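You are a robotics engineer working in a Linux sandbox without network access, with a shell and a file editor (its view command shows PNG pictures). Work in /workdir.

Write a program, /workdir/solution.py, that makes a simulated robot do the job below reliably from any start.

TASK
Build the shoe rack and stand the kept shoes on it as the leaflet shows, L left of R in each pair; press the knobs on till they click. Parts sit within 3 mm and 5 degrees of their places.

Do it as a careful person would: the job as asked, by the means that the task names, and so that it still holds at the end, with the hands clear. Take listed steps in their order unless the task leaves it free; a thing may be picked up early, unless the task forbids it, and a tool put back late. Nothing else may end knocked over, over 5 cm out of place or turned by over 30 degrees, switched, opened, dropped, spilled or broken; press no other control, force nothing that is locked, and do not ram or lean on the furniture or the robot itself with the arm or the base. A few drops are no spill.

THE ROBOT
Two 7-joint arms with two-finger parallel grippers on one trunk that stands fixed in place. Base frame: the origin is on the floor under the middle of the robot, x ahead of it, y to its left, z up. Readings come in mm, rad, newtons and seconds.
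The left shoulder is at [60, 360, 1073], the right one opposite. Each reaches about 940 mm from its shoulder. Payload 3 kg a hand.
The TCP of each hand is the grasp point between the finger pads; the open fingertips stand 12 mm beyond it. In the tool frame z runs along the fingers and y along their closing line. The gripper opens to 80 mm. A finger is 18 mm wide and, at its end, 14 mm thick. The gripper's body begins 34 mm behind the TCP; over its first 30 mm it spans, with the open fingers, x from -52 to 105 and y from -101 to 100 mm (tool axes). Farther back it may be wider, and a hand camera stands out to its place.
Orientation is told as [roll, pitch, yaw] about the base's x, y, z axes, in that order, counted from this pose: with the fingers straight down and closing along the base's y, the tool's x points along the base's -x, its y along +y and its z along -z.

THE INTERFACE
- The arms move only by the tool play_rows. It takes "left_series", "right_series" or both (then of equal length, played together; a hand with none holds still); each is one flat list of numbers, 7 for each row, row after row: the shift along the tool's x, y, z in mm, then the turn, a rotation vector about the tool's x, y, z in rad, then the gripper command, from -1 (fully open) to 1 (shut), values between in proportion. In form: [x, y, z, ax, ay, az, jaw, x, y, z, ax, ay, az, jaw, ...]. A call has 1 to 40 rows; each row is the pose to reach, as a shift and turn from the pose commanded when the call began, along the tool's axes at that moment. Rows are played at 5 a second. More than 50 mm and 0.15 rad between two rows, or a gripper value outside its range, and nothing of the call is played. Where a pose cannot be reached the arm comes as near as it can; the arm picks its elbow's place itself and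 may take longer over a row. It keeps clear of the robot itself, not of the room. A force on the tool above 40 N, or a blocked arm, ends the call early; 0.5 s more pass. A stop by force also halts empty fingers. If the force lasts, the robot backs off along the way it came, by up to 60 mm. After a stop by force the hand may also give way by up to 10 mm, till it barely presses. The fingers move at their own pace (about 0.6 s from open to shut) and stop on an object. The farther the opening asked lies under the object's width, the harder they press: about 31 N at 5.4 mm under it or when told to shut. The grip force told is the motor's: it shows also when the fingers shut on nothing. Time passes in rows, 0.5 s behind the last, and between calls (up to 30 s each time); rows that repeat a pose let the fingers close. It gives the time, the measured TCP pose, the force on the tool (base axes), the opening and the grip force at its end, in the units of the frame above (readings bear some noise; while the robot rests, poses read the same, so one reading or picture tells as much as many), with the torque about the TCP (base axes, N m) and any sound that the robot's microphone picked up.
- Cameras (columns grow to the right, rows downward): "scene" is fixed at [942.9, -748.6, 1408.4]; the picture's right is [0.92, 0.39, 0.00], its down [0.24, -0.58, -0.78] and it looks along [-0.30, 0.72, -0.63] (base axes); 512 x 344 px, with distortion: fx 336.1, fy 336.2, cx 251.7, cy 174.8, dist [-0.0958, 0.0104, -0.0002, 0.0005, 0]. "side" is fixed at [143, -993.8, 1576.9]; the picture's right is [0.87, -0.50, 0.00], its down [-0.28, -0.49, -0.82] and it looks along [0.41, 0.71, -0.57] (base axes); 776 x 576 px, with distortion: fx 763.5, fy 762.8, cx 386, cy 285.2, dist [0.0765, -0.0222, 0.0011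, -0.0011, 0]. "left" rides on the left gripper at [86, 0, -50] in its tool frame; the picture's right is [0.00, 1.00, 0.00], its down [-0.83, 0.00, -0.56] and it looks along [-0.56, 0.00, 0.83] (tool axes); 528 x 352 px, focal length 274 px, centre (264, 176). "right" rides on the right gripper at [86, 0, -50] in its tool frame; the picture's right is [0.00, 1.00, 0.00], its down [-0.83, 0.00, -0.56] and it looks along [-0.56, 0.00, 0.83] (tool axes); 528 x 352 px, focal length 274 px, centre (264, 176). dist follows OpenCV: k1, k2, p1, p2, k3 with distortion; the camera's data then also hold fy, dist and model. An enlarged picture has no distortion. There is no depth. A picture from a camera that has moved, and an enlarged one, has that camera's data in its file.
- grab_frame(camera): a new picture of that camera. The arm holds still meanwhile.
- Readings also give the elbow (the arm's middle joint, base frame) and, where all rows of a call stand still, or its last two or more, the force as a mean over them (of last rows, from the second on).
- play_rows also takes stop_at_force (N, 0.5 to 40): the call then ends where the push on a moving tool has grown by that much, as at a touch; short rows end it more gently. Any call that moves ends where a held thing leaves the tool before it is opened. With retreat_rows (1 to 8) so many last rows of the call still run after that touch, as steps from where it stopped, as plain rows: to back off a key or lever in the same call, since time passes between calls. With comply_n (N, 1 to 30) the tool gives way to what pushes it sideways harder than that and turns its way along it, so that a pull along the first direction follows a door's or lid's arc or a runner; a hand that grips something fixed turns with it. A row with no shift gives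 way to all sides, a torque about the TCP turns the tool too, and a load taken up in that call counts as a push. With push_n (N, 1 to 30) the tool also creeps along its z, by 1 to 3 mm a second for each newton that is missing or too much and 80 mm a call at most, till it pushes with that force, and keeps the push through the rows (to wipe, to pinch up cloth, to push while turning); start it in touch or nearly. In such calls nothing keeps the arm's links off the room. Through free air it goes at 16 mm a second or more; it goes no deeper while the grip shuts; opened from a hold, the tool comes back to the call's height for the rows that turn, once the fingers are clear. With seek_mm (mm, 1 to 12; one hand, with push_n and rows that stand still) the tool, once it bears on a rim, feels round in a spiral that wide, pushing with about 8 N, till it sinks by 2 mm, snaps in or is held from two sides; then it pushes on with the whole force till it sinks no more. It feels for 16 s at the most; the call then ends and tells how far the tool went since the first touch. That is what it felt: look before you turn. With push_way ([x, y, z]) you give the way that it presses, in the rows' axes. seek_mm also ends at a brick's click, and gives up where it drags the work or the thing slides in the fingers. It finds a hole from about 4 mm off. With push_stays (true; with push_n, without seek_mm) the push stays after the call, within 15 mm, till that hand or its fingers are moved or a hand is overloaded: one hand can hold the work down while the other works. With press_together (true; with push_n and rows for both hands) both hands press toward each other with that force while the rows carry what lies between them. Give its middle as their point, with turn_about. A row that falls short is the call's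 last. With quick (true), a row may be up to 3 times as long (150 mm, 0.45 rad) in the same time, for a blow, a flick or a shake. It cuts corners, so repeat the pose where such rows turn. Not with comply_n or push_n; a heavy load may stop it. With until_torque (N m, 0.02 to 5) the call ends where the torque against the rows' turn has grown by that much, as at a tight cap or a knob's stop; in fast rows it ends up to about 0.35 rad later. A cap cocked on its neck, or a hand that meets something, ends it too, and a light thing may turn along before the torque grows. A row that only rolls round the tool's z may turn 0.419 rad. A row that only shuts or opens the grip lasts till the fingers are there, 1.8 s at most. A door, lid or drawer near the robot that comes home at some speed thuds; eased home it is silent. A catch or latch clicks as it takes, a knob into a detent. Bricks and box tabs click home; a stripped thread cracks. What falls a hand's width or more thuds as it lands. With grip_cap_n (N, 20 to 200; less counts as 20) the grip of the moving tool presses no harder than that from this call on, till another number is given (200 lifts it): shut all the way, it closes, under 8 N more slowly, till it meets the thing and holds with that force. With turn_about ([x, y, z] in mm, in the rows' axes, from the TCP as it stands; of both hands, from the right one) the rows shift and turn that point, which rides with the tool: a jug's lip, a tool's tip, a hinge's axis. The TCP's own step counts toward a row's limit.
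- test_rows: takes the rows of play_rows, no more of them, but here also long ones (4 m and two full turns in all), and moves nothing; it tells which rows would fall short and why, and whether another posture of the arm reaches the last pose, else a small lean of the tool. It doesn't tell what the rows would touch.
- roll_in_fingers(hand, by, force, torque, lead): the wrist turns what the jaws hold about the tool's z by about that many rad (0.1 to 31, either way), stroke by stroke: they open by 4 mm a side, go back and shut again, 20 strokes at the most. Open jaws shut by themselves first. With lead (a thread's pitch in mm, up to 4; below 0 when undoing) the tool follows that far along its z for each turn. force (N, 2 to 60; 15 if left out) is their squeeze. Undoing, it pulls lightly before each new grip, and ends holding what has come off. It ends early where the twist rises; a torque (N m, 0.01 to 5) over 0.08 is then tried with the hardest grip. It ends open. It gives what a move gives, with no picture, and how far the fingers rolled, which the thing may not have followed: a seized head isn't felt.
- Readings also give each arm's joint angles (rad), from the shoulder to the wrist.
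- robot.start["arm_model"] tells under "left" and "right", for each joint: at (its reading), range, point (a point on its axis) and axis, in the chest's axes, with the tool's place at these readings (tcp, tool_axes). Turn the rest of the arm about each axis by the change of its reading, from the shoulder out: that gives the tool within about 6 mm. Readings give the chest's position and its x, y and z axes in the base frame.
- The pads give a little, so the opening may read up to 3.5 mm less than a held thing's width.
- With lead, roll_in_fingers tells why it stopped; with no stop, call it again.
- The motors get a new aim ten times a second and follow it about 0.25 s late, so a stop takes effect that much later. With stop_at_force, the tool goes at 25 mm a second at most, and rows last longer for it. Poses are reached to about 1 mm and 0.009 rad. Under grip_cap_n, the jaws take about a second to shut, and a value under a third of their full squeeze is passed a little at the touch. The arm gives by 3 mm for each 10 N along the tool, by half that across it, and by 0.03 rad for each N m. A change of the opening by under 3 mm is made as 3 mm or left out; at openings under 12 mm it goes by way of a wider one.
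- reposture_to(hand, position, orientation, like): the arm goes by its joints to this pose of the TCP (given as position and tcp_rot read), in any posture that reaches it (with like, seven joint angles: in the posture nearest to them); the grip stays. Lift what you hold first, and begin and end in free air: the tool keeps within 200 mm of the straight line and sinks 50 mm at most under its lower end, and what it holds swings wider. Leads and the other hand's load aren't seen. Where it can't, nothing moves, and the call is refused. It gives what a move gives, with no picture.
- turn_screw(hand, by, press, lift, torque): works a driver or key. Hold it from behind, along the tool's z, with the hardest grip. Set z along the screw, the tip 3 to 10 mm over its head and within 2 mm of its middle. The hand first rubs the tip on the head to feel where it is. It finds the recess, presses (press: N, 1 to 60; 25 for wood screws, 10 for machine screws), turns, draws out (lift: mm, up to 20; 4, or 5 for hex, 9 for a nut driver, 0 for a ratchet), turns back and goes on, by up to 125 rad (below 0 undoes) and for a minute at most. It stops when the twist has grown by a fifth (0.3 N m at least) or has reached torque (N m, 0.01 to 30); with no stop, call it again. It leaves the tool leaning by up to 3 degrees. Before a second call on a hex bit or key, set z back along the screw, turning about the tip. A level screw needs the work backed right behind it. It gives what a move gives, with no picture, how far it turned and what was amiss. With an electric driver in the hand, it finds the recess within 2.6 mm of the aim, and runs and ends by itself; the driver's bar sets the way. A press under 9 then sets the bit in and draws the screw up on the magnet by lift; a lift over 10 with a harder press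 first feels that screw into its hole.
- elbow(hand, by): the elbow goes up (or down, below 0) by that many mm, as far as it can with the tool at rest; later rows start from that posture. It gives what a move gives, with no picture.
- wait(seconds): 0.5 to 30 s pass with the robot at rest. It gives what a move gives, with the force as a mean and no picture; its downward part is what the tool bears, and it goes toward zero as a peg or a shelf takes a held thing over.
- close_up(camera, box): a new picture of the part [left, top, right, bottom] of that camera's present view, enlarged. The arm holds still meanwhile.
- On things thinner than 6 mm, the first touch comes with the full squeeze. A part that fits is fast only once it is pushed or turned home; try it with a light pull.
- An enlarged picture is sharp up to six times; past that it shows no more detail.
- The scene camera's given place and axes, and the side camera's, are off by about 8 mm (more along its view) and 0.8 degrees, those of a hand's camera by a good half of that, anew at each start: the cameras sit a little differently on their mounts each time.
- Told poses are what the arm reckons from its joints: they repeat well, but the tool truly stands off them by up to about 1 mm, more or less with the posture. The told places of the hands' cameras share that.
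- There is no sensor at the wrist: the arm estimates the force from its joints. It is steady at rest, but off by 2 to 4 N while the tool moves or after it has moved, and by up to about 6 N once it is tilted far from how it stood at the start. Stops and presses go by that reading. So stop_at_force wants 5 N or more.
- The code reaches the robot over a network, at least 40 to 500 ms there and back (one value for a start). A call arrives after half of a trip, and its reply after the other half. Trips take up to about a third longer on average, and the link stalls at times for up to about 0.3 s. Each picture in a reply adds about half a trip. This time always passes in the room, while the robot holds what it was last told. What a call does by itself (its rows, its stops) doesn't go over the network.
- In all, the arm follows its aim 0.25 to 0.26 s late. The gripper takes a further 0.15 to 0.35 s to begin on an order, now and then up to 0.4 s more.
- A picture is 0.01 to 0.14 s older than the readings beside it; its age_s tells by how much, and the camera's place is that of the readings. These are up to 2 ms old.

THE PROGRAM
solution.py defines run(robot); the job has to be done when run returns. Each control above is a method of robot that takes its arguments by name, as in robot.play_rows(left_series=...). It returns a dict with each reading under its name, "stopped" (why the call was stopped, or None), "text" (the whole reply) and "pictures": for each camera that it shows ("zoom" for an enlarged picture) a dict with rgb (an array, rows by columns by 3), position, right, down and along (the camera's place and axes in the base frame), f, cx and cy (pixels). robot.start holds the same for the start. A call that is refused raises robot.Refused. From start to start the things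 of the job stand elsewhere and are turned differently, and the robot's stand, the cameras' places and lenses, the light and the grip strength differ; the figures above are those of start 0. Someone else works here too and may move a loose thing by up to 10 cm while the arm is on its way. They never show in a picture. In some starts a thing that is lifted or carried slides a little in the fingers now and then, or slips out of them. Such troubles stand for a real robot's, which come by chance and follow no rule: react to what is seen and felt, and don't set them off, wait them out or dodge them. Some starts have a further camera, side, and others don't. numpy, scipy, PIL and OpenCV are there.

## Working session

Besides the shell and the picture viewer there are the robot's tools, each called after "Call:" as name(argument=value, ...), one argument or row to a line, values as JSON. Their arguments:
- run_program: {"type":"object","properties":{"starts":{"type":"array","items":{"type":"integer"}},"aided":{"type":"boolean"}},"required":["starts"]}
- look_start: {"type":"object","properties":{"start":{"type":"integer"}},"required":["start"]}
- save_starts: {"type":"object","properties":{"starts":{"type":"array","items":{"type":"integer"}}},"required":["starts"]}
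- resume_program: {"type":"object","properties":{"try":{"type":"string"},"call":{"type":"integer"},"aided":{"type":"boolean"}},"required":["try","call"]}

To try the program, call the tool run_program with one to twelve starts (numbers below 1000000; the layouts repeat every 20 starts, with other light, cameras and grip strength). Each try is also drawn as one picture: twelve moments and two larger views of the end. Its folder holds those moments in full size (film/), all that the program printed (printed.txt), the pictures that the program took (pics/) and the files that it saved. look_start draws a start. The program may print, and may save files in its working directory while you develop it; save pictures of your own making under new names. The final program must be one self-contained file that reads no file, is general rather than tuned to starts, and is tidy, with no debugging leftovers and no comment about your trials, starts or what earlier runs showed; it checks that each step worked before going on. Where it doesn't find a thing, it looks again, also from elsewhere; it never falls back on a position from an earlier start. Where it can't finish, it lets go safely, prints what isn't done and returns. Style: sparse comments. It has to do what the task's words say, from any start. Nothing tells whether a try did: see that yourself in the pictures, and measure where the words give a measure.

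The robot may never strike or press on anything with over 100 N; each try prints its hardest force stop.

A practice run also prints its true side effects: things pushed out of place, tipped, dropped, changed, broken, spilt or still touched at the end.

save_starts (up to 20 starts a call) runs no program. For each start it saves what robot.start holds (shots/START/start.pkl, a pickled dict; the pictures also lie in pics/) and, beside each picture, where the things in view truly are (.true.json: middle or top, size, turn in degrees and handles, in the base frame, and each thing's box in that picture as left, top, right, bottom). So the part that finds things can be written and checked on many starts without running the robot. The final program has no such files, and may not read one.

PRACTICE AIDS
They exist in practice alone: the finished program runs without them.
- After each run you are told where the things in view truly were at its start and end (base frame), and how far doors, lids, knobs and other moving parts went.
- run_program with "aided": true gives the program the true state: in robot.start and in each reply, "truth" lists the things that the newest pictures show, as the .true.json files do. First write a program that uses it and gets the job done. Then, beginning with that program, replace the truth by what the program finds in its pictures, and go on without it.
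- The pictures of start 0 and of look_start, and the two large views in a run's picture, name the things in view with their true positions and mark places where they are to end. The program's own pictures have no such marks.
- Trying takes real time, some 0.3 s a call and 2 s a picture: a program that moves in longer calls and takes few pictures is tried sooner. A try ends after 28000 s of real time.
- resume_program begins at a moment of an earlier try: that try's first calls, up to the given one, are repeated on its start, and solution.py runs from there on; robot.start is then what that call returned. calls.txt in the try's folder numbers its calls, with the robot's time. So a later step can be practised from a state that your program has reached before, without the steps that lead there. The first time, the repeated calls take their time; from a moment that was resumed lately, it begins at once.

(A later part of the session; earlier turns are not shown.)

```bash
cd /workdir && cat src/1core.py
```

```text
"""Builds the toddler shoe rack and stands the shoes on it, in the leaflet's order.

Lengths are in mm and poses are 4 x 4 matrices in the base frame.
"""
import collections
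import copy
import functools
import itertools

import cv2
import numpy as np
from numpy.linalg import inv, norm
from scipy.ndimage import map_coordinates
from scipy.optimize import least_squares
from scipy.spatial import KDTree
from scipy.spatial.transform import Rotation

TABLE = 740.0
OPEN = 80.0


# ---------------------------------------------------------------- geometry

def rigid(at=(0, 0, 0), turn=(0, 0, 0)):
    pose = np.eye(4)
    pose[:3, :3] = cv2.Rodrigues(np.array(turn, float))[0]
    pose[:3, 3] = at
    return pose


def shift(x=0.0, y=0.0, z=0.0):
    return rigid((x, y, z))


def turn(roll=0.0, pitch=0.0, yaw=0.0):
    pose = np.eye(4)
    pose[:3, :3] = Rotation.from_euler("xyz", [roll, pitch, yaw], degrees=True).as_matrix()
    return pose


def put(pose, points):
    return np.asarray(points, float) @ pose[:3, :3].T + pose[:3, 3]


def at(pose):
    return pose[:3, 3].copy()


def moved_to(pose, place):
    return rigid(np.asarray(place) - at(pose)) @ pose


def at_height(pose, z):
    return shift(z=z - pose[2, 3]) @ pose


def rotvec(pose):
    return Rotation.from_matrix(pose[:3, :3]).as_rotvec()


def heading(pose):
    return np.degrees(np.arctan2(pose[1, 0] - pose[0, 1], pose[0, 0] + pose[1, 1]))


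def lean(pose):
    return np.degrees(np.arccos(np.clip(pose[2, 2], -1, 1)))


def level(pose):
    return moved_to(turn(yaw=heading(pose)), at(pose))


def settled(pose):
    return level(pose) if lean(pose) < 3 else pose


def wrap(degrees, middle=0.0):
    return (degrees - middle + 180) % 360 - 180 + middle


def apart(a, b):
    """Distance and angle (degrees) between two poses."""
    return norm(at(a) - at(b)), np.degrees(norm(rotvec(inv(a) @ b)))


def corners(xs, ys, zs):
    return np.array(list(itertools.product(xs, ys, zs)), float)


def ring(radius, z, count=24):
    a = np.linspace(0, 2 * np.pi, count, endpoint=False)
    return np.c_[radius * np.cos(a), radius * np.sin(a), np.full(count, float(z))]


DOWN = turn(pitch=180)
MOUNT = shift(86, 0, -50) @ turn(pitch=-34.26) @ turn(yaw=90)


def hand(place, yaw=0.0, pitch=0.0, roll=0.0):
    return rigid(place) @ turn(roll, pitch, yaw) @ DOWN


def overlook(place, yaw, height):
    """The pose of a hand at that height whose camera has a place well in view."""
    back = 0.42 * (height + 50 - place[2]) - 86
    return at_height(rigid(place) @ turn(yaw=yaw) @ hand((-back, 0, 0)), height)


# ---------------------------------------------------------------- pictures

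def fill(shape, groups):
    """Mask of the convex hulls of groups of pixels."""
    mask = np.zeros(shape, np.uint8)
    for pixels in groups:
        cv2.fillConvexPoly(mask, cv2.convexHull(np.int32(np.clip(pixels, -9000, 9000).round())), 1)
    return mask


class View:
    """A picture of a hand camera, with the pose of its tool."""

    def __init__(self, picture, told_mount, mount, width):
        axes = Rotation.from_matrix(np.transpose([picture["right"], picture["down"], picture["along"]]))
        self.tool = rigid(picture["position"], axes.as_rotvec()) @ inv(told_mount)
        self.camera = self.tool @ mount
        self.inverse = inv(self.camera)
        self.width = width
        self.f = picture["f"]
        self.centre = np.array([picture["cx"], picture["cy"]]) - 0.5
        self.rgb = cv2.GaussianBlur(np.asarray(picture["rgb"], np.float32), (0, 0), 0.7)
        self.grey = self.rgb.mean(2)
        self.size = np.array(self.grey.shape[::-1])
        self.balance = np.ones(3)
        self.scene = {}
        self.images = {}

    def scale(self, place):
        """Pixels to the millimetre at a place."""
        return self.f / max(put(self.inverse, place)[2], 60.0)

    def pixels(self, points):
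        seen = put(self.inverse, points)
        return self.f * seen[..., :2] / np.maximum(seen[..., 2:], 1.0) + self.centre

    def on_plane(self, pixels, z):
        flat = (np.asarray(pixels, float) - self.centre) / self.f
        rays = flat @ self.camera[:3, :2].T + self.camera[:3, 2]
        return at(self.camera) + rays * (z - self.camera[2, 3]) / np.minimum(rays[..., 2:], -0.02)

    def inside(self, pixels, margin=3):
        return ((pixels > margin) & (pixels < self.size - 1 - margin)).all(-1)

    def cover(self, solids):
        """Mask of what convex solids, each given by its corners, cover."""
        return fill(self.grey.shape, map(self.pixels, solids))

    def fingers(self):
        solids = []
        for side in (1, -1):
            y = side * (self.width / 2 + np.array([-1.0, 15.5, 7.0, 17.0, 18.0, 29.0]))
            solids.append(corners((-10, 10), y[:2], (-6, 12.5)))
            solids.append(np.r_[corners((-10, 10), y[2:4], [-4]), corners((-12, 12), y[4:], [-19])])
            solids.append(corners((-12, 12), y[4:], (-19, -36)))
        return cv2.dilate(self.cover(put(self.tool, solid) for solid in solids), np.ones((7, 7), np.uint8))

    def shows(self, pixels):
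        return self.inside(pixels, 5) & (sample(self.fingers, pixels) == 0)


def crossing(views, places):
    """The point that each view sees in the direction of its place."""
    eyes = np.array([at(view.camera) for view in views])
    rays = (places - eyes) / norm(places - eyes, axis=1, keepdims=True)
    square = np.eye(3) - rays[:, :, None] * rays[:, None]
    return np.linalg.lstsq(np.vstack(square), (square @ eyes[..., None]).ravel(), rcond=None)[0]


def sample(image, pixels):
    return map_coordinates(image, np.moveaxis(pixels[..., ::-1], -1, 0), order=1, mode="nearest")


def edge(start, end, brighter, count, signed=1):
    """Points on a straight edge: place, direction, the way to its brighter side, and if that is sure."""
    places = np.linspace(start, end, count)
    along = (places[-1] - places[0]) / norm(places[-1] - places[0])
    return np.c_[places, np.tile([*along, *brighter, signed], (count, 1))]


def circle(radius, z):
    """Edge points round something darker than its surroundings."""
    return np.c_[ring(radius, z, 32), np.roll(ring(1, 0, 32), 8, 0), ring(1, 0, 32), np.ones(32)]


def box_outline(solid, eye):
    """Edge points on the outline of a bright box with rounded edges, as an eye sees it."""
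    axes, rounding, edges = np.eye(3), 1.0, []
    half = np.ptp(solid, axis=0) / 2 - rounding
    for k, a, b in itertools.product(range(3), (1, -1), (1, -1)):
        first, second = a * axes[k - 1], b * axes[k - 2]
        middle = half * (first + second) + solid.mean(0)
        out = np.cross(axes[k], middle - eye)
        out *= np.sign(out @ (first + second)) / norm(out)
        if min(out @ first, out @ second) >= 0:
            middle, span = middle + rounding * out, axes[k] * (half - 1.5)
            edges.append(edge(middle - span, middle + span, -out, int(8 + half[k] / 3)))
    return np.vstack(edges)


def across(view, pose, edges):
    """For each edge point, the direction in the picture that leads over the edge to its brighter side."""
    here = view.pixels(put(pose, edges[:, :3]))
    along = view.pixels(put(pose, edges[:, :3] + 0.1 * edges[:, 3:6])) - here
    normal = along[:, ::-1] * [1, -1] / (norm(along, axis=1, keepdims=True) + 1e-9)
    brighter = view.pixels(put(pose, edges[:, :3] + 0.1 * edges[:, 6:9])) - here
    return normal * np.sign((brighter * normal).sum(1, keepdims=True))


def find_edges(view, image, pose, edges, reach, contrast):
    """The strongest rise near each edge point: the points that have one, its pixels, the normals."""
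    here, normal = view.pixels(put(pose, edges[:, :3])), across(view, pose, edges)
    along = normal[:, ::-1] * [1, -1]
    offsets = np.arange(-reach - 1.5, reach + 1.51, 0.5)
    line = here[:, None] + offsets[:, None] * normal[:, None]
    profile = sum(sample(image, line + k * along[:, None]) for k in (-1, 0, 1)) / 3
    step = (profile[:, 4:] + profile[:, 3:-1] - profile[:, 1:-3] - profile[:, :-4]) / 3
    step = np.where(edges[:, 9:] > 0, step, abs(step))
    best = step.argmax(1)
    k = best.clip(1, step.shape[1] - 2)
    a, b, c = (step[np.arange(len(k)), k + d] for d in (-1, 0, 1))
    offset = offsets[k + 2] + 0.25 * (a - c) / np.minimum(a - 2 * b + c, -1e-6)
    found = here + offset[:, None] * normal
    good = (best == k) & (b > contrast) & view.inside(found)
    return edges[good, :3], found[good], normal[good]


def edge_misfit(view, pose, match):
    points, found, normal = match
    return ((view.pixels(put(pose, points)) - found) * normal).sum(1)


def adjust(pose, misfit, scale, prior, spread):
    """The pose that makes a misfit small, outliers apart, and keeps near a prior (mm, degrees)."""
    spread = np.r_[spread[:3], np.radians(spread[3:])]
    change = inv(prior) @ pose

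    def trial(x):
        return prior @ rigid(x[:3] * spread[:3], x[3:] * spread[3:])

    def cost(x):
        r = misfit(trial(x)) / scale
        return np.r_[np.sign(r) * np.sqrt(np.log1p(r * r)), x]

    start = np.r_[at(change), rotvec(change)] / spread
    return trial(start + least_squares(lambda x: cost(start + x), np.zeros(6), max_nfev=15).x)


def pad_edges(width):
    """The outlines of the black finger pads, in the tool frame."""
    edges = []
    for side in (1, -1):
        inner, front, top = side * (width / 2 + np.array([2.0, 9.42, 8.03]))
        edges += [edge((8.74, front, -4.2), (8.74, front, 9.5), (0, side, 0), 30),
                  edge((7.3, top, -5.08), (-7.3, top, -5.08), (0, side, 0), 25),
                  edge((8.17, inner, 11.0), (8.17, top, 11.0), (0, 0, 1), 10),
                  edge((-9.49, inner, -4.35), (-9.49, top - side, -4.35), (-1, 0, 0), 10),
                  edge((8.17, inner, -4.35), (8.17, top - side, -4.35), (0, 0, 1), 10, signed=0)]
    return np.vstack(edges)


def rough_mount(view):
    """Where the camera sits, to a millimetre or two, from the dark pads on the white fingers."""
    half = view.width / 2
    dark = np.r_[corners([8.7], half + np.array([3, 8.2]), (-3, 1, 5, 9.5)),
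                 corners((-7, -2, 4), half + np.array([3, 6.8]), [-4.8])]
    light = np.r_[corners([8.7], half + np.array([10.6, 12.6]), (-3, 1, 5, 9)),
                  corners((-7, -2, 4), [half + 9.5], [-5.5])]
    steps = np.arange(-18, 18.1, 1.0)
    offsets = corners(steps, steps, steps)

    def shade(points):
        both = np.r_[points, points * [1, -1, 1]]
        return np.log(8 + sample(view.grey, view.pixels(put(view.tool, both - offsets[:, None]))))

    pads = shade(dark)
    score = shade(light).mean(1) - pads.mean(1) - 0.5 * pads.std(1)
    return rigid(offsets[score.argmax()]) @ inv(view.tool) @ view.camera


def fit_mount(views, mount):
    def tool(view, trial):
        return view.camera @ inv(trial)

    prior = moved_to(MOUNT, at(mount))
    for reach in (16, 8, 4, 3):
        matches = [find_edges(v, v.grey, tool(v, mount), pad_edges(v.width), reach, 1.5) for v in views]

        def misfit(trial):
            return np.concatenate([edge_misfit(v, tool(v, trial), m) for v, m in zip(views, matches)])

        mount = adjust(mount, misfit, reach / 8, prior, (3, 3, 3, 0.3, 0.3, 0.3))
    shown = sum(v.inside(v.pixels(put(tool(v, mount), pad_edges(v.width)[:, :3]))).sum() for v in views)
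    return mount, (abs(misfit(mount)) < 0.7).sum() / max(shown, 100)


def mount_error(sightings, pose, points):
    """The change of a mount that makes level points, seen from several sides, lie in one place."""
    spread = np.r_[0.3, 0.3, 0.3, np.radians([1, 1, 1]), 10, 10, 0.7, np.radians([0.1, 0.1, 3])]

    def unknowns(x):
        x = (x * spread).reshape(4, 3)
        return rigid(x[0], x[1]), pose @ rigid(x[2], x[3])

    def cost(x):
        change, truly = unknowns(x)
        errors = [x]
        for view, seen in sightings:
            pixels = view.pixels(put(seen, points))
            expected = view.pixels(put(view.tool @ inv(view.tool @ change) @ truly, points))
            errors.append(2 * (expected - pixels)[view.inside(pixels)].ravel() / view.scale(at(seen)))
        return np.concatenate(errors)

    return unknowns(least_squares(cost, np.zeros(12)).x)[0]


# ---------------------------------------------------------------- arms

class Trouble(Exception):
    """A step did not go as it should."""


class Arm:
    def __init__(self, robot, name):
        self.robot, self.name = robot, name
        self.side = 1 if name == "left" else -1
        self.reply = robot.start
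        self.shoulder = np.add(robot.start["chest position"], robot.start["arm_model"][name]["point"][0])
        self.mount = MOUNT
        self.told_places = {}
        self.balance = np.ones(3)
        self.opening = OPEN
        self.aim = self.pose
        self.aim_readings = 1
        self.clicked = False

    def read(self, what):
        return np.array(self.reply[f"{self.name}_{what}"], float)

    @property
    def pose(self):
        return rigid(self.read("position")) @ turn(*np.degrees(self.read("tcp_rot"))) @ DOWN

    @property
    def width(self):
        return float(self.read("gripper_width"))

    def bearing(self, place):
        return np.degrees(np.arctan2(place[1] - self.shoulder[1], place[0] - self.shoulder[0]))

    def twist(self, pose):
        """How far the last joint stands from the middle of its range, in degrees."""
        return wrap(heading(pose @ DOWN) - self.bearing(at(pose)) + 45 * self.side)

    def stretch(self, pose):
        """Distance from the shoulder to the wrist."""
        x, y, z = put(inv(pose), self.shoulder)
        return np.hypot(np.hypot(x, y) - 88, z + 207)

    def within_reach(self, pose):
        """The pose, shifted along the arm if it lies too far out or too near."""
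        out = (at(pose) - self.shoulder) * [1, 1, 0]
        by = max(330 - norm(out), 0) - 1.1 * max(self.stretch(pose) - 708, 0)
        return rigid(by * out / norm(out)) @ pose

    def between(self, a, b, pace):
        """Poses from a to b, eased at both ends, turning the way that the wrist can."""
        yaws = [self.twist(p) + self.bearing(at(p)) - 45 * self.side for p in (a, b)]
        tilts = [rotvec(turn(yaw=-y) @ p @ DOWN) for y, p in zip(yaws, (a, b))]
        angle = np.radians(abs(yaws[1] - yaws[0])) + norm(tilts[1] - tilts[0])
        count = int(max(norm(at(b) - at(a)) / pace, angle / 0.11)) + 1
        steps = np.r_[0.3, 0.7, np.ones(count - 1), 0.6, 0.2] if count > 1 and pace > 8 else np.ones(count)
        poses = [rigid(at(a) + s * (at(b) - at(a))) @ turn(yaw=yaws[0] + s * (yaws[1] - yaws[0]))
                 @ rigid(turn=tilts[0] + s * (tilts[1] - tilts[0])) @ DOWN for s in np.cumsum(steps) / steps.sum()]
        return [self.within_reach(pose) for pose in poses] if pace >= 20 else poses

    def series(self, poses):
        steps = [inv(self.aim) @ pose for pose in poses]
        rows = [[*at(step), *rotvec(step), 1 - 2 * self.opening / OPEN] for step in steps]
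        return {f"{self.name}_series": np.round(rows, 5).ravel().tolist()}

    def play(self, poses, **options):
        """Moves through the poses; returns why it was stopped, if it was."""
        while poses:
            count = 1
            while count < min(40, len(poses)) and apart(self.aim, poses[count])[1] < 125:
                count += 1
            self.reply = self.robot.play_rows(**self.series(poses[:count]), **options)
            self.follow(poses[count - 1], self.reply["stopped"] or "push_n" in options)
            self.clicked |= any(sound in str(self.reply.get("heard")) for sound in ("snap", "click"))
            if self.reply["stopped"]:
                return self.reply["stopped"]
            poses = poses[count:]
        return None

    def follow(self, aim, anew):
        """Keeps track of the commanded pose, about which the reached poses scatter."""
        distance, angle = apart(aim, self.pose)
        self.aim_readings = 1 if anew or distance > 3 or angle > 1.5 else min(self.aim_readings + 1, 8)
        error = inv(aim) @ self.pose
        self.aim = aim @ rigid(at(error) / self.aim_readings, rotvec(error) / self.aim_readings)

    def route(self, goals, pace):
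        poses = [self.aim]
        for goal in goals:
            if apart(poses[-1], goal)[1] < 0.12:
                goal = moved_to(poses[-1], at(goal))
            if max(apart(poses[-1], goal)) > 0.05:
                poses += self.between(poses[-1], goal, pace)
        return poses[1:] or poses

    def go(self, *goals, pace=45.0, opening=None):
        if opening is not None:
            self.opening = opening
        for way in (goals, goals[-1:]):
            poses = self.route(way, pace)
            stopped = self.play(poses + poses[-1:] * 2)
            if stopped:
                raise Trouble(stopped)
            distance, angle = apart(self.pose, goals[-1])
            if distance < 3 and angle < 1.5:
                return
        if distance > 6 or angle > 3:
            raise Trouble(f"the {self.name} arm fell short")

    def raise_elbow(self):
        """Brings the elbow back over the arm when it has swung out, away from walls."""
        out, elbow = at(self.pose) - self.shoulder, self.read("elbow") - self.shoulder
        if abs(np.cross(out, elbow)[2]) > 70 * norm(out[:2]):
            self.reply = self.robot.elbow(hand=self.name, by=200)
            self.follow(self.aim, self.reply["stopped"])

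    def feel(self, goal, force=6.0, pace=3.0):
        """Moves slowly to a goal; tells whether it touched something on the way."""
        return bool(self.play(self.route([goal], pace), stop_at_force=force))

    def bottom_out(self):
        """Takes the open fingers as deep as they go without bearing on anything."""
        self.feel(self.aim @ shift(z=15), 6, 1.5)
        self.go(self.aim @ shift(z=-0.8))

    def press(self, force):
        """Pushes down, then takes back what the arm gave under the load."""
        self.play([self.aim] * 10, push_n=force, push_way=(-self.aim[2, :3]).tolist())
        self.play([shift(z=0.27 * self.read("wrist_force")[2]) @ self.aim] * 3)
        self.follow(self.aim, True)

    def jaws(self, opening):
        self.opening = float(np.clip(opening, 0, OPEN))
        self.play([self.aim] * 5)

    def can_reach(self, goal):
        poses = self.route([goal], 400.0)
        poses = poses[::-1][::len(poses) // 40 + 1][::-1]
        return "would fall short" not in self.robot.test_rows(**self.series(poses))["text"]

    def view(self, picture):
        self.told_places[self.reply["time_s"]] = put(inv(self.pose), picture["position"])
        return View(picture, moved_to(MOUNT, np.mean([*self.told_places.values()], 0)), self.mount, self.width)

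    def look(self, points=None, margin=0.12):
        """A picture, enlarged round the points if any are given."""
        if points is None:
            return self.view(self.robot.grab_frame(camera=self.name)["pictures"][self.name])
        whole = self.robot.start["pictures"][self.name]
        size = np.array(whole["rgb"].shape[1::-1], float)
        seen = put(inv(self.pose @ self.mount), points)
        pixels = whole["f"] * seen[:, :2] / np.maximum(seen[:, 2:], 1.0) + [whole["cx"], whole["cy"]]
        low, high = pixels.min(0).clip(0, size), pixels.max(0).clip(0, size)
        half = size / 2 * np.clip(((high - low) / size).max() * (1 + 2 * margin), 1 / 6, 1)
        middle = np.clip((low + high) / 2, half, size - half)
        box = np.r_[middle - half, middle + half].round().tolist()
        return self.view(self.robot.close_up(camera=self.name, box=box)["pictures"]["zoom"])

    def calibrate(self):
        """Finds how the camera sits on the hand, from the fingers that it sees."""
        self.mount = rough_mount(self.look())
        pad = corners((-11, 11), (38, 56), (-8, 14))
        views = [self.look(put(self.pose, pad * [1, side, 1]), 0.05) for side in (1, -1)]
        self.jaws(14)
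        views.append(self.look(put(self.pose, corners((-11, 11), (-22, 22), (-8, 14))), 0.05))
        self.jaws(OPEN)
        self.mount, share = fit_mount(views, self.mount)
        return share > 0.5
```

```bash
cd /workdir && cat src/2see.py
```

```text
# ---------------------------------------------------------------- things

# How far a fit may stray from what is expected: mm along x, y, z and degrees about them
RESTING = (20, 20, 0.3, 0.1, 0.1, 15)
TUMBLED = (20, 20, 20, 20, 20, 20)

# Where the fingers take a thing, in which directions, what they then read and how far the tool may lean
Grip = collections.namedtuple("Grip", "place yaws width pitches", defaults=[(0, -7, -14, -20, -27, 10, 25)])


def box(xs, ys, zs):
    return np.sort(np.transpose([xs, ys, zs]).astype(float), axis=0)


def peaks(score, radius, count):
    """Indices of the highest separate maxima."""
    score = score.copy()
    for _ in range(count):
        i, j = np.unravel_index(score.argmax(), score.shape)
        yield i, j
        score[max(i - radius, 0):i + radius, max(j - radius, 0):j + radius] = -np.inf


class Thing:
    """A part or a shoe, with the pose in which it was last seen.

    It looks the same when turned by one of its spins, sinks by its entry when it is fitted,
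    and comes in line with fingers that close on it at one of its slants.
    """
    contrast, least_share = 0.025, 0.7
    spins, entry, slants = [0], 0.0, [0]

    def __init__(self):
        self.pose = None

    def __str__(self):
        return self.kind

    def bounds(self):
        return corners(*zip(np.min(self.boxes, (0, 1)), np.max(self.boxes, (0, 1))))

    def surface(self):
        return np.vstack([corners(*(np.linspace(a, b, int((b - a) / 14) + 2) for a, b in solid.T))
                          for solid in self.boxes])

    def hides(self, pose, eye, points):
        eye, points = put(inv(pose), eye), put(inv(pose), points)
        length = norm(points - eye, axis=1)
        rays = (points - eye + 1e-7) / length[:, None]
        times = (np.array(self.boxes)[:, :, None] - eye) / rays
        enter, leave = times.min(1).max(-1), times.max(1).min(-1)
        return ((enter < leave) & (leave > 0) & (enter < length - 4)).any(0)

    def gap(self, pose, points):
        """Its distance from the nearest of the points, or from the table."""
        solids, local = np.array(self.boxes), put(inv(pose), points)
        local = local[((local > self.bounds[0] - 30) & (local < self.bounds[-1] + 30)).all(1)]
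        outside = np.maximum(solids[:, :1] - local, local - solids[:, 1:]).max(-1)
        lowest = (solids * pose[2, :3]).min(1).sum(1).min() + pose[2, 3]
        return min(outside.min(initial=30), lowest - TABLE - 4)

    def comes_down(self, pose, points, room, way=(0, 0, 1)):
        """Whether it can come straight down to a pose and keep that far from the points."""
        return all(self.gap(rigid(np.multiply(way, z)) @ pose, points) > room + z / 50 for z in range(0, 200, 25))

    def image(self, view):
        """The picture, worked so that this kind of thing stands out."""
        if self.kind not in view.images:
            view.images[self.kind] = self.enhance(view)
        return view.images[self.kind]

    def measure(self, views, pose, spread=RESTING):
        return fit(pose, {self: np.eye(4)}, views, spread)

    def doubts(self, view, guess):
        """The poses that a rough guess may have been mistaken for."""
        return [guess]

    def identify(self, view, guess, spread=RESTING):
        fits = [self.measure([view], pose, spread) for pose in self.doubts(view, guess)]
        return self.measure([view], level(best_of(fits)[0]), spread) if len(fits) > 1 else fits[0]

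    def holds(self):
        """The poses of a tool that holds it, in its own frame, each with its width and its rank."""
        for rank, grip in enumerate(self.grips):
            for spin, yaw, pitch in itertools.product(self.spins, grip.yaws, grip.pitches):
                yield turn(yaw=spin) @ hand(grip.place, yaw, pitch), grip.width, rank


class Hand(Thing):
    """A gripper with its camera, in the tool frame."""
    kind = "hand"

    def __init__(self, opening):
        super().__init__()
        self.boxes = [box((-22, 22), (-101, 101), (-100, -34)), box((-52, -21), (-25, 25), (-90, -40)),
                      box((72, 113), (-25, 25), (-80, -36)), box((20, 90), (-10, 10), (-105, -55)),
                      box((-55, 50), (-55, 55), (-200, -90))]
        for side, (inner, outer, z) in itertools.product((1, -1), (
                (0, 15, (2, 12)), (0, 17, (-5, 2)), (8, 20, (-9, -5)), (10, 23, (-13, -9)), (12, 28, (-34, -13)))):
            self.boxes.append(box((-9, 9), side * (opening / 2 + np.array([inner, outer])), z))


class Frame(Thing):
    """A slatted frame; the origin is the middle of its top and y runs along the slats."""
    CORNERS = np.array([(68, -147, 0), (68, 147, 0), (-68, -147, 0), (-68, 147, 0)], float)
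    SLATS = -13.2
    contrast, floor = 0.06, TABLE
    boxes = [box((-83, 83), (-159, 159), (-22, -14.2)),
             *(box((74 * s, 83 * s), (-159, 159), (-22, -0.5)) for s in (1, -1)),
             *(box((-83, 83), (134 * s, 159 * s), (-22, -0.5)) for s in (1, -1))]

    def enhance(self, view):
        return np.log(view.grey + 30)

    def gaps(self):
        return np.vstack([edge((s * x, -127, self.SLATS), (s * x, 127, self.SLATS), (s * way, 0, 0), 24)
                          for s in (1, -1) for x, way in ((12, -1), (17, 1), (41, -1), (46, 1))])

    def holes(self):
        return np.vstack([self.hole + np.r_[corner, np.zeros(7)] for corner in self.CORNERS])

    def edges(self, view, pose):
        return np.r_[self.gaps, self.holes]

    def doubts(self, view, guess):
        return [guess @ shift(x) for x in (0, 29, -29)]

    def guesses(self, view, floor):
        step, z = 3.0, floor + self.height
        origin = view.on_plane(view.centre, z) - [480, 480, 9]
        cells = np.arange(320) * step
        pixels = view.pixels(origin + np.stack([*np.meshgrid(cells, cells, indexing="ij"), np.zeros((320, 320))], -1))
        flat = sample(self.image(view), pixels)
        dark = np.minimum(cv2.morphologyEx(flat, cv2.MORPH_BLACKHAT, np.ones((7, 7))), 0.6) * view.shows(pixels)
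        x, y = abs(np.mgrid[-62:63, -62:63] * step)
        pattern = (abs(abs(x - 29) - 14.5) < 3) * (y < 134) + 3.0 * (np.hypot(x - 68, y - 147) < 7)
        within = (x < 80) & (y < 157)
        pattern = np.float32(within * (pattern - pattern[within].mean()))
        yaws = np.arange(-90, 90, 2.5)
        scores = np.array([cv2.filter2D(dark, -1, cv2.warpAffine(
            pattern, cv2.getRotationMatrix2D((62, 62), yaw, 1), (125, 125))) for yaw in yaws])
        for i, j in peaks(scores.max(0), 45, 3):
            yield shift(origin[0] + i * step, origin[1] + j * step, z) @ turn(yaw=yaws[scores[:, i, j].argmax()])


class Base(Frame):
    kind, height = "base", 34.0
    hole = np.vstack([edge((*(6.4 * u + 4 * u[::-1]), -1.2), (*(6.4 * u - 4 * u[::-1]), -1.2), (*u, 0), 8)
                      for u in np.array([(1, 0), (0, 1), (-1, 0), (0, -1)])])

    def balance(self, view, pose):
        """The gains of red, green and blue that take a camera's colour cast off the wood."""
        wood = np.median(view.rgb[view.cover([put(pose, self.CORNERS)]) > 0], axis=0)
        return np.clip(wood[0] / wood * [1, 0.775, 0.535], 0.95, 1.6)


class Shelf(Frame):
    kind, height = "shelf", 22.0
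    grips, spins, entry = [Grip((-79, 0, 1), [-90], 10.0, (0, -7, -14, 10, 20, 30))], [0, 180], 32.5
    hole = circle(5.85, -0.5)

    def spots(self, view):
        """Pixels of dark spots that have wood all round them."""
        wood = np.log(np.maximum(view.rgb[..., 0] - 0.5 * view.rgb[..., 2], 0) + 30)
        rings = [cv2.circle(np.zeros((29, 29), np.uint8), (14, 14), radius, 1) for radius in (4, 6, 8, 11, 14)]
        dark = np.max([cv2.erode(wood, around) for around in rings], 0) - wood
        return [(j, i) for i, j in peaks(cv2.GaussianBlur(dark.clip(0), (0, 0), 2.5) * (1 - view.fingers), 10, 15)]

    def tumbled(self, views):
        """Its pose, however it lies, from three holes that show in two pictures each."""
        points, fits = [], [(None, 0.0)]
        spots = {view: view.on_plane(self.spots(view), TABLE) for view in views}
        for pair in itertools.combinations(views, 2):
            for places in itertools.product(*(spots[view] for view in pair)):
                point = crossing(pair, np.array(places))
                if TABLE < point[2] < TABLE + 330 and norm(np.subtract(*pair[0].pixels([point, places[0]]))) < 1.2:
                    points.append(point)
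        spans = norm(np.reshape(points, (-1, 1, 3)) - np.reshape(points, (-1, 3)), axis=2)
        short, long, diagonal = (abs(spans - length) < 6 for length in (136, 294, 324))
        for triple in np.argwhere(short[:, :, None] & long[:, None] & diagonal)[:80]:
            a, b, c = (points[k] for k in triple)
            axes = [(b - a) * np.sign(np.cross(b - a, c - a)[2]), c - a]
            guess = rigid((b + c) / 2, Rotation.align_vectors(axes, np.eye(3)[:2])[0].as_rotvec())
            fits.append(HeldShelf().measure(views, guess, (5, 5, 5, 2, 2, 2)))
        return best_of(fits)


class HeldShelf(Shelf):
    """In the air only its holes keep their look, whatever lies behind it."""

    def edges(self, view, pose):
        return self.holes


class Post(Thing):
    """The origin is at the shoulder over the square tenon; z runs up to the round dowel."""
    kind, contrast, floor = "post", 0.02, TABLE + 22
    grips, spins, entry = [Grip((0, 0, 106.5), [0], 17.5)], range(0, 360, 90), 16.0
    BODY, TIP = 105.0, 137.5
    boxes = [box((-6, 6), (-6, 6), (-16, 0)), box((-9, 9), (-9, 9), (0, BODY)), box((-5, 5), (-5, 5), (BODY, TIP))]

    def enhance(self, view):
        return (view.rgb.min(2) / (view.rgb[..., 0] + 15)) ** 4

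    def edges(self, view, pose):
        """The foot of the dowel and the outline of the white body."""
        eye, foot = put(inv(pose), at(view.camera)), circle(5.0, self.BODY)
        facing = (foot[:, :2] @ eye[:2] > 2.5 * norm(eye[:2])) & (eye[2] > self.BODY)
        return np.r_[foot[facing], box_outline(self.boxes[1], eye)]

    def guesses(self, view, floor):
        cells = np.arange(-330, 331, 3.0)
        feet = view.on_plane(view.centre, floor) + corners(cells, cells, [0])
        aside = np.cross(feet - at(view.camera), [0, 0, 1])
        aside *= 18 / (norm(aside, axis=1, keepdims=True) + 1e-9)

        def pale(heights, offset=0.0):
            return sample(self.image(view), view.pixels([feet + offset + [0, 0, z] for z in heights])) ** 0.25

        heights = np.linspace(0, 90, 7)
        body = pale(heights)
        score = np.minimum(body - np.maximum(pale(heights, aside), pale(heights, -aside)), 0.15).mean(0)
        score += 0.5 * np.minimum(body.min(0) - pale((116, 124, 132)).max(0), 0.15)
        score[~view.shows(view.pixels(feet)) | ~view.shows(view.pixels(feet + [0, 0, 125]))] = -1
        for i, j in peaks(score.reshape(len(cells), -1), 8, 6):
            if score[i * len(cells) + j] > 0.05:
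                yield rigid(feet[i * len(cells) + j])


class Coloured(Thing):
    """A thing known by its colour and by its shape, which is a stack of rings."""
    floor = TABLE + 4
    # hue, how far it may stray, least saturation, and the mix of red, green and blue that shows the outline best
    COLOURS = {"boot": (263, 32, 0.28, (0.0, -1.1, 1.0)), "strap shoe": (1, 11, 0.42, (1.0, -1.4, 0.3)),
               "trainer": (26, 12, 0.56, (1.0, -1.2, 0.0)), "knob": (138, 35, 0.22, (-1.0, 2.0, -1.0))}

    def enhance(self, view):
        return view.rgb @ np.float32(self.COLOURS[self.kind][3]) / (cv2.GaussianBlur(view.grey, (0, 0), 8) + 40)

    def mask(self, view):
        hue, stray, least, _ = self.COLOURS[self.kind]
        h, s, v = cv2.split(cv2.cvtColor(view.rgb * np.float32(view.balance / 255), cv2.COLOR_RGB2HSV))
        strong = np.clip((s * v / (v + 0.02) - least) / 0.1 + 0.5, 0, 1)
        return np.float32(strong * (abs(wrap(h - hue)) < stray) * (1 - view.fingers))

    def silhouette(self, view, pose):
        world = put(pose, self.rings)
        return view.cover(np.r_[a, b] for a, b in zip(world, world[1:]))

    def edges(self, view, pose):
        seen = put(view.inverse @ pose, self.rings)
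        flat = seen[..., :2] / np.maximum(seen[..., 2:], 10)
        low, zoom = flat.min((0, 1)), 400 / np.ptp(flat, axis=(0, 1)).max()
        cells = (flat - low) * zoom
        mask = fill((401, 401), np.concatenate([cells[1:], cells[:-1]], 1))
        outline = max(cv2.findContours(mask, cv2.RETR_EXTERNAL, cv2.CHAIN_APPROX_NONE)[0], key=len)[:, 0]
        along = (np.roll(outline, -6, 0) - np.roll(outline, 6, 0))[::12] / 12
        outline = outline[::12]
        depth = seen.reshape(-1, 3)[KDTree(cells.reshape(-1, 2)).query(outline)[1], 2:]
        back = inv(pose) @ view.camera
        ones = np.ones(len(outline))
        return np.c_[put(back, np.c_[outline / zoom + low, ones] * depth), along @ back[:3, :2].T,
                     along[:, ::-1] * [1, -1] @ back[:3, :2].T, ones]

    def pattern(self, view, pose):
        return self.silhouette(view, pose)

    def guesses(self, view, floor):
        mask = self.mask(view)
        middle = self.bounds.mean(0)
        size = np.ptp(self.bounds, axis=0)[1] * view.scale(view.on_plane(view.centre, floor))
        for _ in range(self.tries):
            _, density, _, pixel = cv2.minMaxLoc(cv2.GaussianBlur(mask, (0, 0), size / 3))
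            if density < 0.2:
                break
            place = view.on_plane(pixel, floor + middle[2]) - [0, 0, middle[2]]
            fits = [self.slide(view, mask, rigid(place) @ turn(yaw=yaw)) for yaw in self.yaws]
            score, pose = self.slide(view, mask, max(fits, key=lambda fit: fit[0])[1])
            if score > 0.25:
                yield pose
                mask *= 1 - cv2.dilate(self.silhouette(view, pose), np.ones((5, 5), np.uint8))
            else:
                cv2.circle(mask, pixel, int(size / 2), 0, -1)

    def stray_mask(self, view):
        """Where its colour shows, apart from the things of its kind that are known."""
        mask = self.mask(view)
        for other, pose in view.scene.items():
            if other.kind == self.kind and other is not self:
                mask *= 1 - cv2.dilate(other.silhouette(view, pose), np.ones((7, 7), np.uint8))
        return mask

    def spots(self, view):
        """Pixels at which one may be lying."""
        size = np.ptp(self.bounds, axis=0)[1] * view.scale(view.on_plane(view.centre, TABLE))
        density = cv2.GaussianBlur(self.stray_mask(view), (0, 0), size / 3)
        return [(j, i) for i, j in peaks(density, int(2 * size), 2) if density[i, j] > 0.22]

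    def tumbled(self, views, place):
        """Its pose, however it lies near a place, from pictures of several sides."""
        masks, middle = [self.stray_mask(view) for view in views], self.bounds.mean(0)

        def match(pose):
            scores, slid = zip(*(self.slide(view, mask, pose) for view, mask in zip(views, masks)))
            centre = crossing(views, np.array([put(pose, middle) for pose in slid]))
            return rigid(centre - put(pose, middle)) @ pose, sum(scores)

        for _ in range(2):
            place = put(best_of(match(rigid(place) @ turn(yaw=yaw) @ rigid(-middle)) for yaw in self.yaws)[0], middle)
        guesses = [match(rigid(place) @ turn(*tilt, yaw) @ rigid(-middle))
                   for tilt in self.tilts for yaw in range(0, 360, 15)]
        guesses.sort(key=lambda guess: -guess[1])
        fits = [self.measure(views, match(pose)[0], TUMBLED) for pose, score in guesses[:10] if score > 0.5]
        fits = [result for result in fits if all(view.shows(view.pixels(put(result[0], [middle]))) for view in views)]
        return self.measure(views, best_of(fits)[0], TUMBLED) if fits else (None, 0.0)

    def slide(self, view, mask, pose):
        """Shifts the pose to where the thing best covers a mask."""
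        middle = put(pose, self.bounds.mean(0))
        pixel, scale = view.pixels(middle), view.scale(middle)
        shape = self.pattern(view, pose)
        band = cv2.dilate(shape, np.ones((3, 3), np.uint8), iterations=int(6 * scale) + 1)
        if shape.sum() < 30:
            return 0.0, pose
        x, y, w, h = cv2.boundingRect(band)
        play = int(0.4 * np.ptp(self.bounds) * scale)
        near = np.pad(mask, play)[y:y + h + 2 * play, x:x + w + 2 * play]
        weights = np.float32(2.0 * shape - band)[y:y + h, x:x + w] / int(shape.sum())
        _, score, _, corner = cv2.minMaxLoc(cv2.matchTemplate(np.float32(near), weights, cv2.TM_CCORR))
        return score, rigid(view.on_plane(pixel + corner - play, middle[2]) - middle) @ pose


class Knob(Coloured):
    """The origin is the middle of its underside."""
    kind, yaws, tries, tilts = "knob", [0], 8, [(0, 0), (90, 0)]
    grips, spins, entry = [Grip((0, 0, 20), [0], 23.5)], range(0, 360, 30), 10.0
    boxes = [box((-11.5, 11.5), (-11.5, 11.5), (0, 25))]
    rings = np.array([ring(r, z, 72) for r, z in
                      ((11.2, 0), (11.2, 4), (11.2, 8), (11.2, 12), (12.1, 14.5), (12.1, 17.5),
                       (11.6, 20.2), (10.4, 22.3), (8.0, 23.9), (4.3, 24.8))])


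class Shoe(Coloured):
    """The origin is the middle of the sole, the toe lies along x; side is 1 for L and -1 for R."""
    yaws, tries, least_share = range(0, 360, 15), 4, 0.5
    tilts = [(0, 0), (0, 28), (0, -28), (40, 0), (-40, 0), (90, 0), (-90, 0)]
    slants = [0, 7, -7, 14, -14]
    PINCH = [90, -90], 10.5, (0, -8, 8, -18, 18)
    GRIPS = {"boot": [Grip((-33, 0.7, 80), [90, -90], 48.0, (0, -7, -14, 14, -28, 28, -42, 42, -55, 55))],
             "strap shoe": [Grip((-25, 1.5, 38), [0, 180], 37.0), Grip((-59.5, 1.5, 38), *PINCH)],
             "trainer": [Grip((-27, 1.6, 42), [0, 180], 36.0), Grip((-59.2, 1.5, 47), *PINCH)]}
    LETTERS = [[(6, 4), (6, 29), (24, 29)],
               [(5, 30), (5, 5), (18, 5), (22, 8), (22, 14), (18, 18), (5, 18), (16, 18), (23, 30)]]
    # Slices of a left upper: height, heel end, toe end, half width at either end, bend, roundness, rise of the ends
    SLICES = {
        "boot": [(11.5, -64.3, 63.7, 20.1, 27.6, 3.5, 0.44, 2.0),
                 (18.9, -63.4, 64.5, 20.1, 27.0, 3.6, 0.59, 1.4),
                 (27.2, -62.8, 61.3, 20.5, 21.8, 3.1, 0.64, -0.5),
                 (35.6, -63.7, 34.7, 21.4, 16.8, 0.2, 0.59, -1.5),
                 (46.7, -62.9, 11.7, 20.2, 17.3, -2.2, 0.81, -1.6),
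                 (59.7, -61.6, -3.2, 19.9, 19.5, -2.7, 0.95, -0.6),
                 (73.1, -61.4, -8.5, 19.7, 19.9, -3.3, 0.98, -0.0),
                 (76.9, -63.7, -8.2, 22.6, 24.9, -4.2, 0.97, 0.2),
                 (80.0, -62.2, -6.9, 21.3, 23.1, -3.7, 0.94, 0.6)],
        "strap shoe": [(9.0, -65.1, 64.5, 18.8, 25.7, 3.9, 0.48, 3.6),
                       (17.1, -63.6, 63.2, 18.5, 28.4, 3.1, 0.78, 3.4),
                       (24.9, -62.9, 52.1, 17.8, 24.6, 1.3, 0.75, 0.6),
                       (31.2, -63.0, 27.4, 17.8, 18.8, -1.5, 0.67, 1.3),
                       (39.5, -63.7, 1.6, 17.3, 19.4, -4.8, 0.47, 5.3)],
        "trainer": [(11.2, -65.0, 64.3, 17.6, 24.8, 3.4, 0.47, 5.5),
                    (19.9, -64.0, 63.1, 16.8, 23.4, 3.5, 0.54, 3.0),
                    (27.0, -63.6, 52.7, 17.4, 19.9, 1.4, 0.63, -0.2),
                    (35.5, -64.3, 27.4, 18.5, 15.6, -0.8, 0.55, -0.5),
                    (46.4, -62.8, 2.2, 17.3, 20.1, -4.1, 0.46, 8.7)],
    }

    def __init__(self, kind, side=0):
        super().__init__()
        self.kind, self.side = kind, side
        collar = self.rings[-1].max(0)
        self.boxes = [box((-66, 0), (-collar[1], collar[1]), (0, collar[2])), box((0, 66), (-26, 26), (0, 33))]

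    def __str__(self):
        return f"{self.kind} {'L' if self.side > 0 else 'R'}"

    @property
    def grips(self):
        return [grip._replace(place=np.multiply(grip.place, (1, self.side, 1))) for grip in self.GRIPS[self.kind]]

    @property
    def rings(self):
        slices = np.array(self.SLICES[self.kind])
        steps = np.arange(0, len(slices) - 0.99, 1 / 3)
        z, heel, toe, back, front, bend, power, rise = (
            np.interp(steps, np.arange(len(slices)), column)[:, None] for column in slices.T)
        a = np.linspace(0, 2 * np.pi, 120, endpoint=False) + 0.02
        s = np.sign(np.cos(a)) * abs(np.cos(a)) ** power
        t = (s + 1) / 2
        y = (back + (front - back) * t * t * (3 - 2 * t)) * np.sin(a) + self.side * (0.7 - bend * t ** 3)
        return np.stack([heel + (toe - heel) * t, y, z + rise * s ** 4], -1)

    def surface(self):
        rings = self.rings[::3, ::4]
        return np.r_[rings[0] * [1.04, 1.04, 0], rings.reshape(-1, 3)]

    def pattern(self, view, pose):
        collar = self.rings[-1]
        bare = [0.8 * collar + 0.2 * collar.mean(0)]
        if self.kind == "trainer":
            bare.append(np.r_[corners([10], (-13, 13), [48]), corners([32], (-9, 9), [37])])
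        return self.silhouette(view, pose) & (1 - view.cover(put(pose, points) for points in bare))

    def read_tag(self, view, pose):
        """How much more the letter on the heel looks like an L than an R; 0 where none is seen."""
        y, z = np.meshgrid(np.arange(11, -11, -0.5), np.arange(40, 16, -0.5))
        pixels = view.pixels(put(pose, np.stack([0 * y - 66.5, y, z], -1)))
        eye = put(inv(pose), at(view.camera)) - [-66.5, 0, 28]
        if eye[0] > -0.3 * norm(eye) or not view.shows(pixels).all():
            return 0.0
        scores = []
        for stroke in self.LETTERS:
            letter = cv2.polylines(np.ones((34, 28), np.float32), [np.int32(stroke)], False, 0, 2)
            scores.append(cv2.matchTemplate(sample(view.rgb[..., 1], pixels), cv2.GaussianBlur(letter, (0, 0), 1),
                                            cv2.TM_CCOEFF_NORMED).max())
        return scores[0] - scores[1] if max(scores) > 0.6 else 0.0

    def measure(self, views, pose, spread=RESTING):
        """Also settles which foot it is for, by its shape and its tag."""
        fits = {}
        for self.side in (1, -1):
            fits[self.side] = super().measure(views, pose, spread)
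        best = best_of(fits.values())[0]
        self.side = 1 if fits[1][1] - fits[-1][1] + sum(self.read_tag(view, best) for view in views) > 0 else -1
        return fits[self.side]

    def doubts(self, view, guess):
        mask = self.mask(view)
        return [self.slide(view, mask, guess @ turn(yaw=yaw))[1] for yaw in (0, 180)]


def best_of(fits):
    return max(fits, key=lambda result: result[1])


def fit(prior, parts, views, spread, reach=8.0):
    """Fits things that move as one, each given with its place in a frame, to pictures.

    Returns the frame's pose and the share of the edges in sight that were found there.
    """
    pose = prior
    for reach in (reach, 0.7 * reach, 0.3 * reach, 1.2):
        matches, shown = [], 0
        for view, (thing, offset) in itertools.product(views, parts.items()):
            edges = thing.edges(view, pose @ offset)
            edges = edges[view.shows(view.pixels(put(pose @ offset, edges[:, :3])))]
            for other, place in {**view.scene, **{part: pose @ parts[part] for part in parts}}.items():
                if len(edges) and (other is not thing or not isinstance(thing, Coloured)):
                    edges = edges[~other.hides(place, at(view.camera), put(pose @ offset, edges[:, :3]))]
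            if len(edges):
                scale = view.scale(put(pose @ offset, edges[:, :3].mean(0)))
                found = find_edges(view, thing.image(view), pose @ offset, edges,
                                   max(reach * scale, 2.5), thing.contrast)
                matches.append((view, offset, found, np.clip(scale, 1.0, 4.0)))
                shown += len(edges)
        if sum(len(found[0]) for _, _, found, _ in matches) < 10:
            return prior, 0.0

        def misfit(trial):
            return np.concatenate([edge_misfit(view, trial @ offset, found) / scale
                                   for view, offset, found, scale in matches])

        pose = adjust(pose, misfit, reach / 3, prior, spread)
    return pose, np.clip(2 - abs(misfit(pose)), 0, 1).sum() / shown
```

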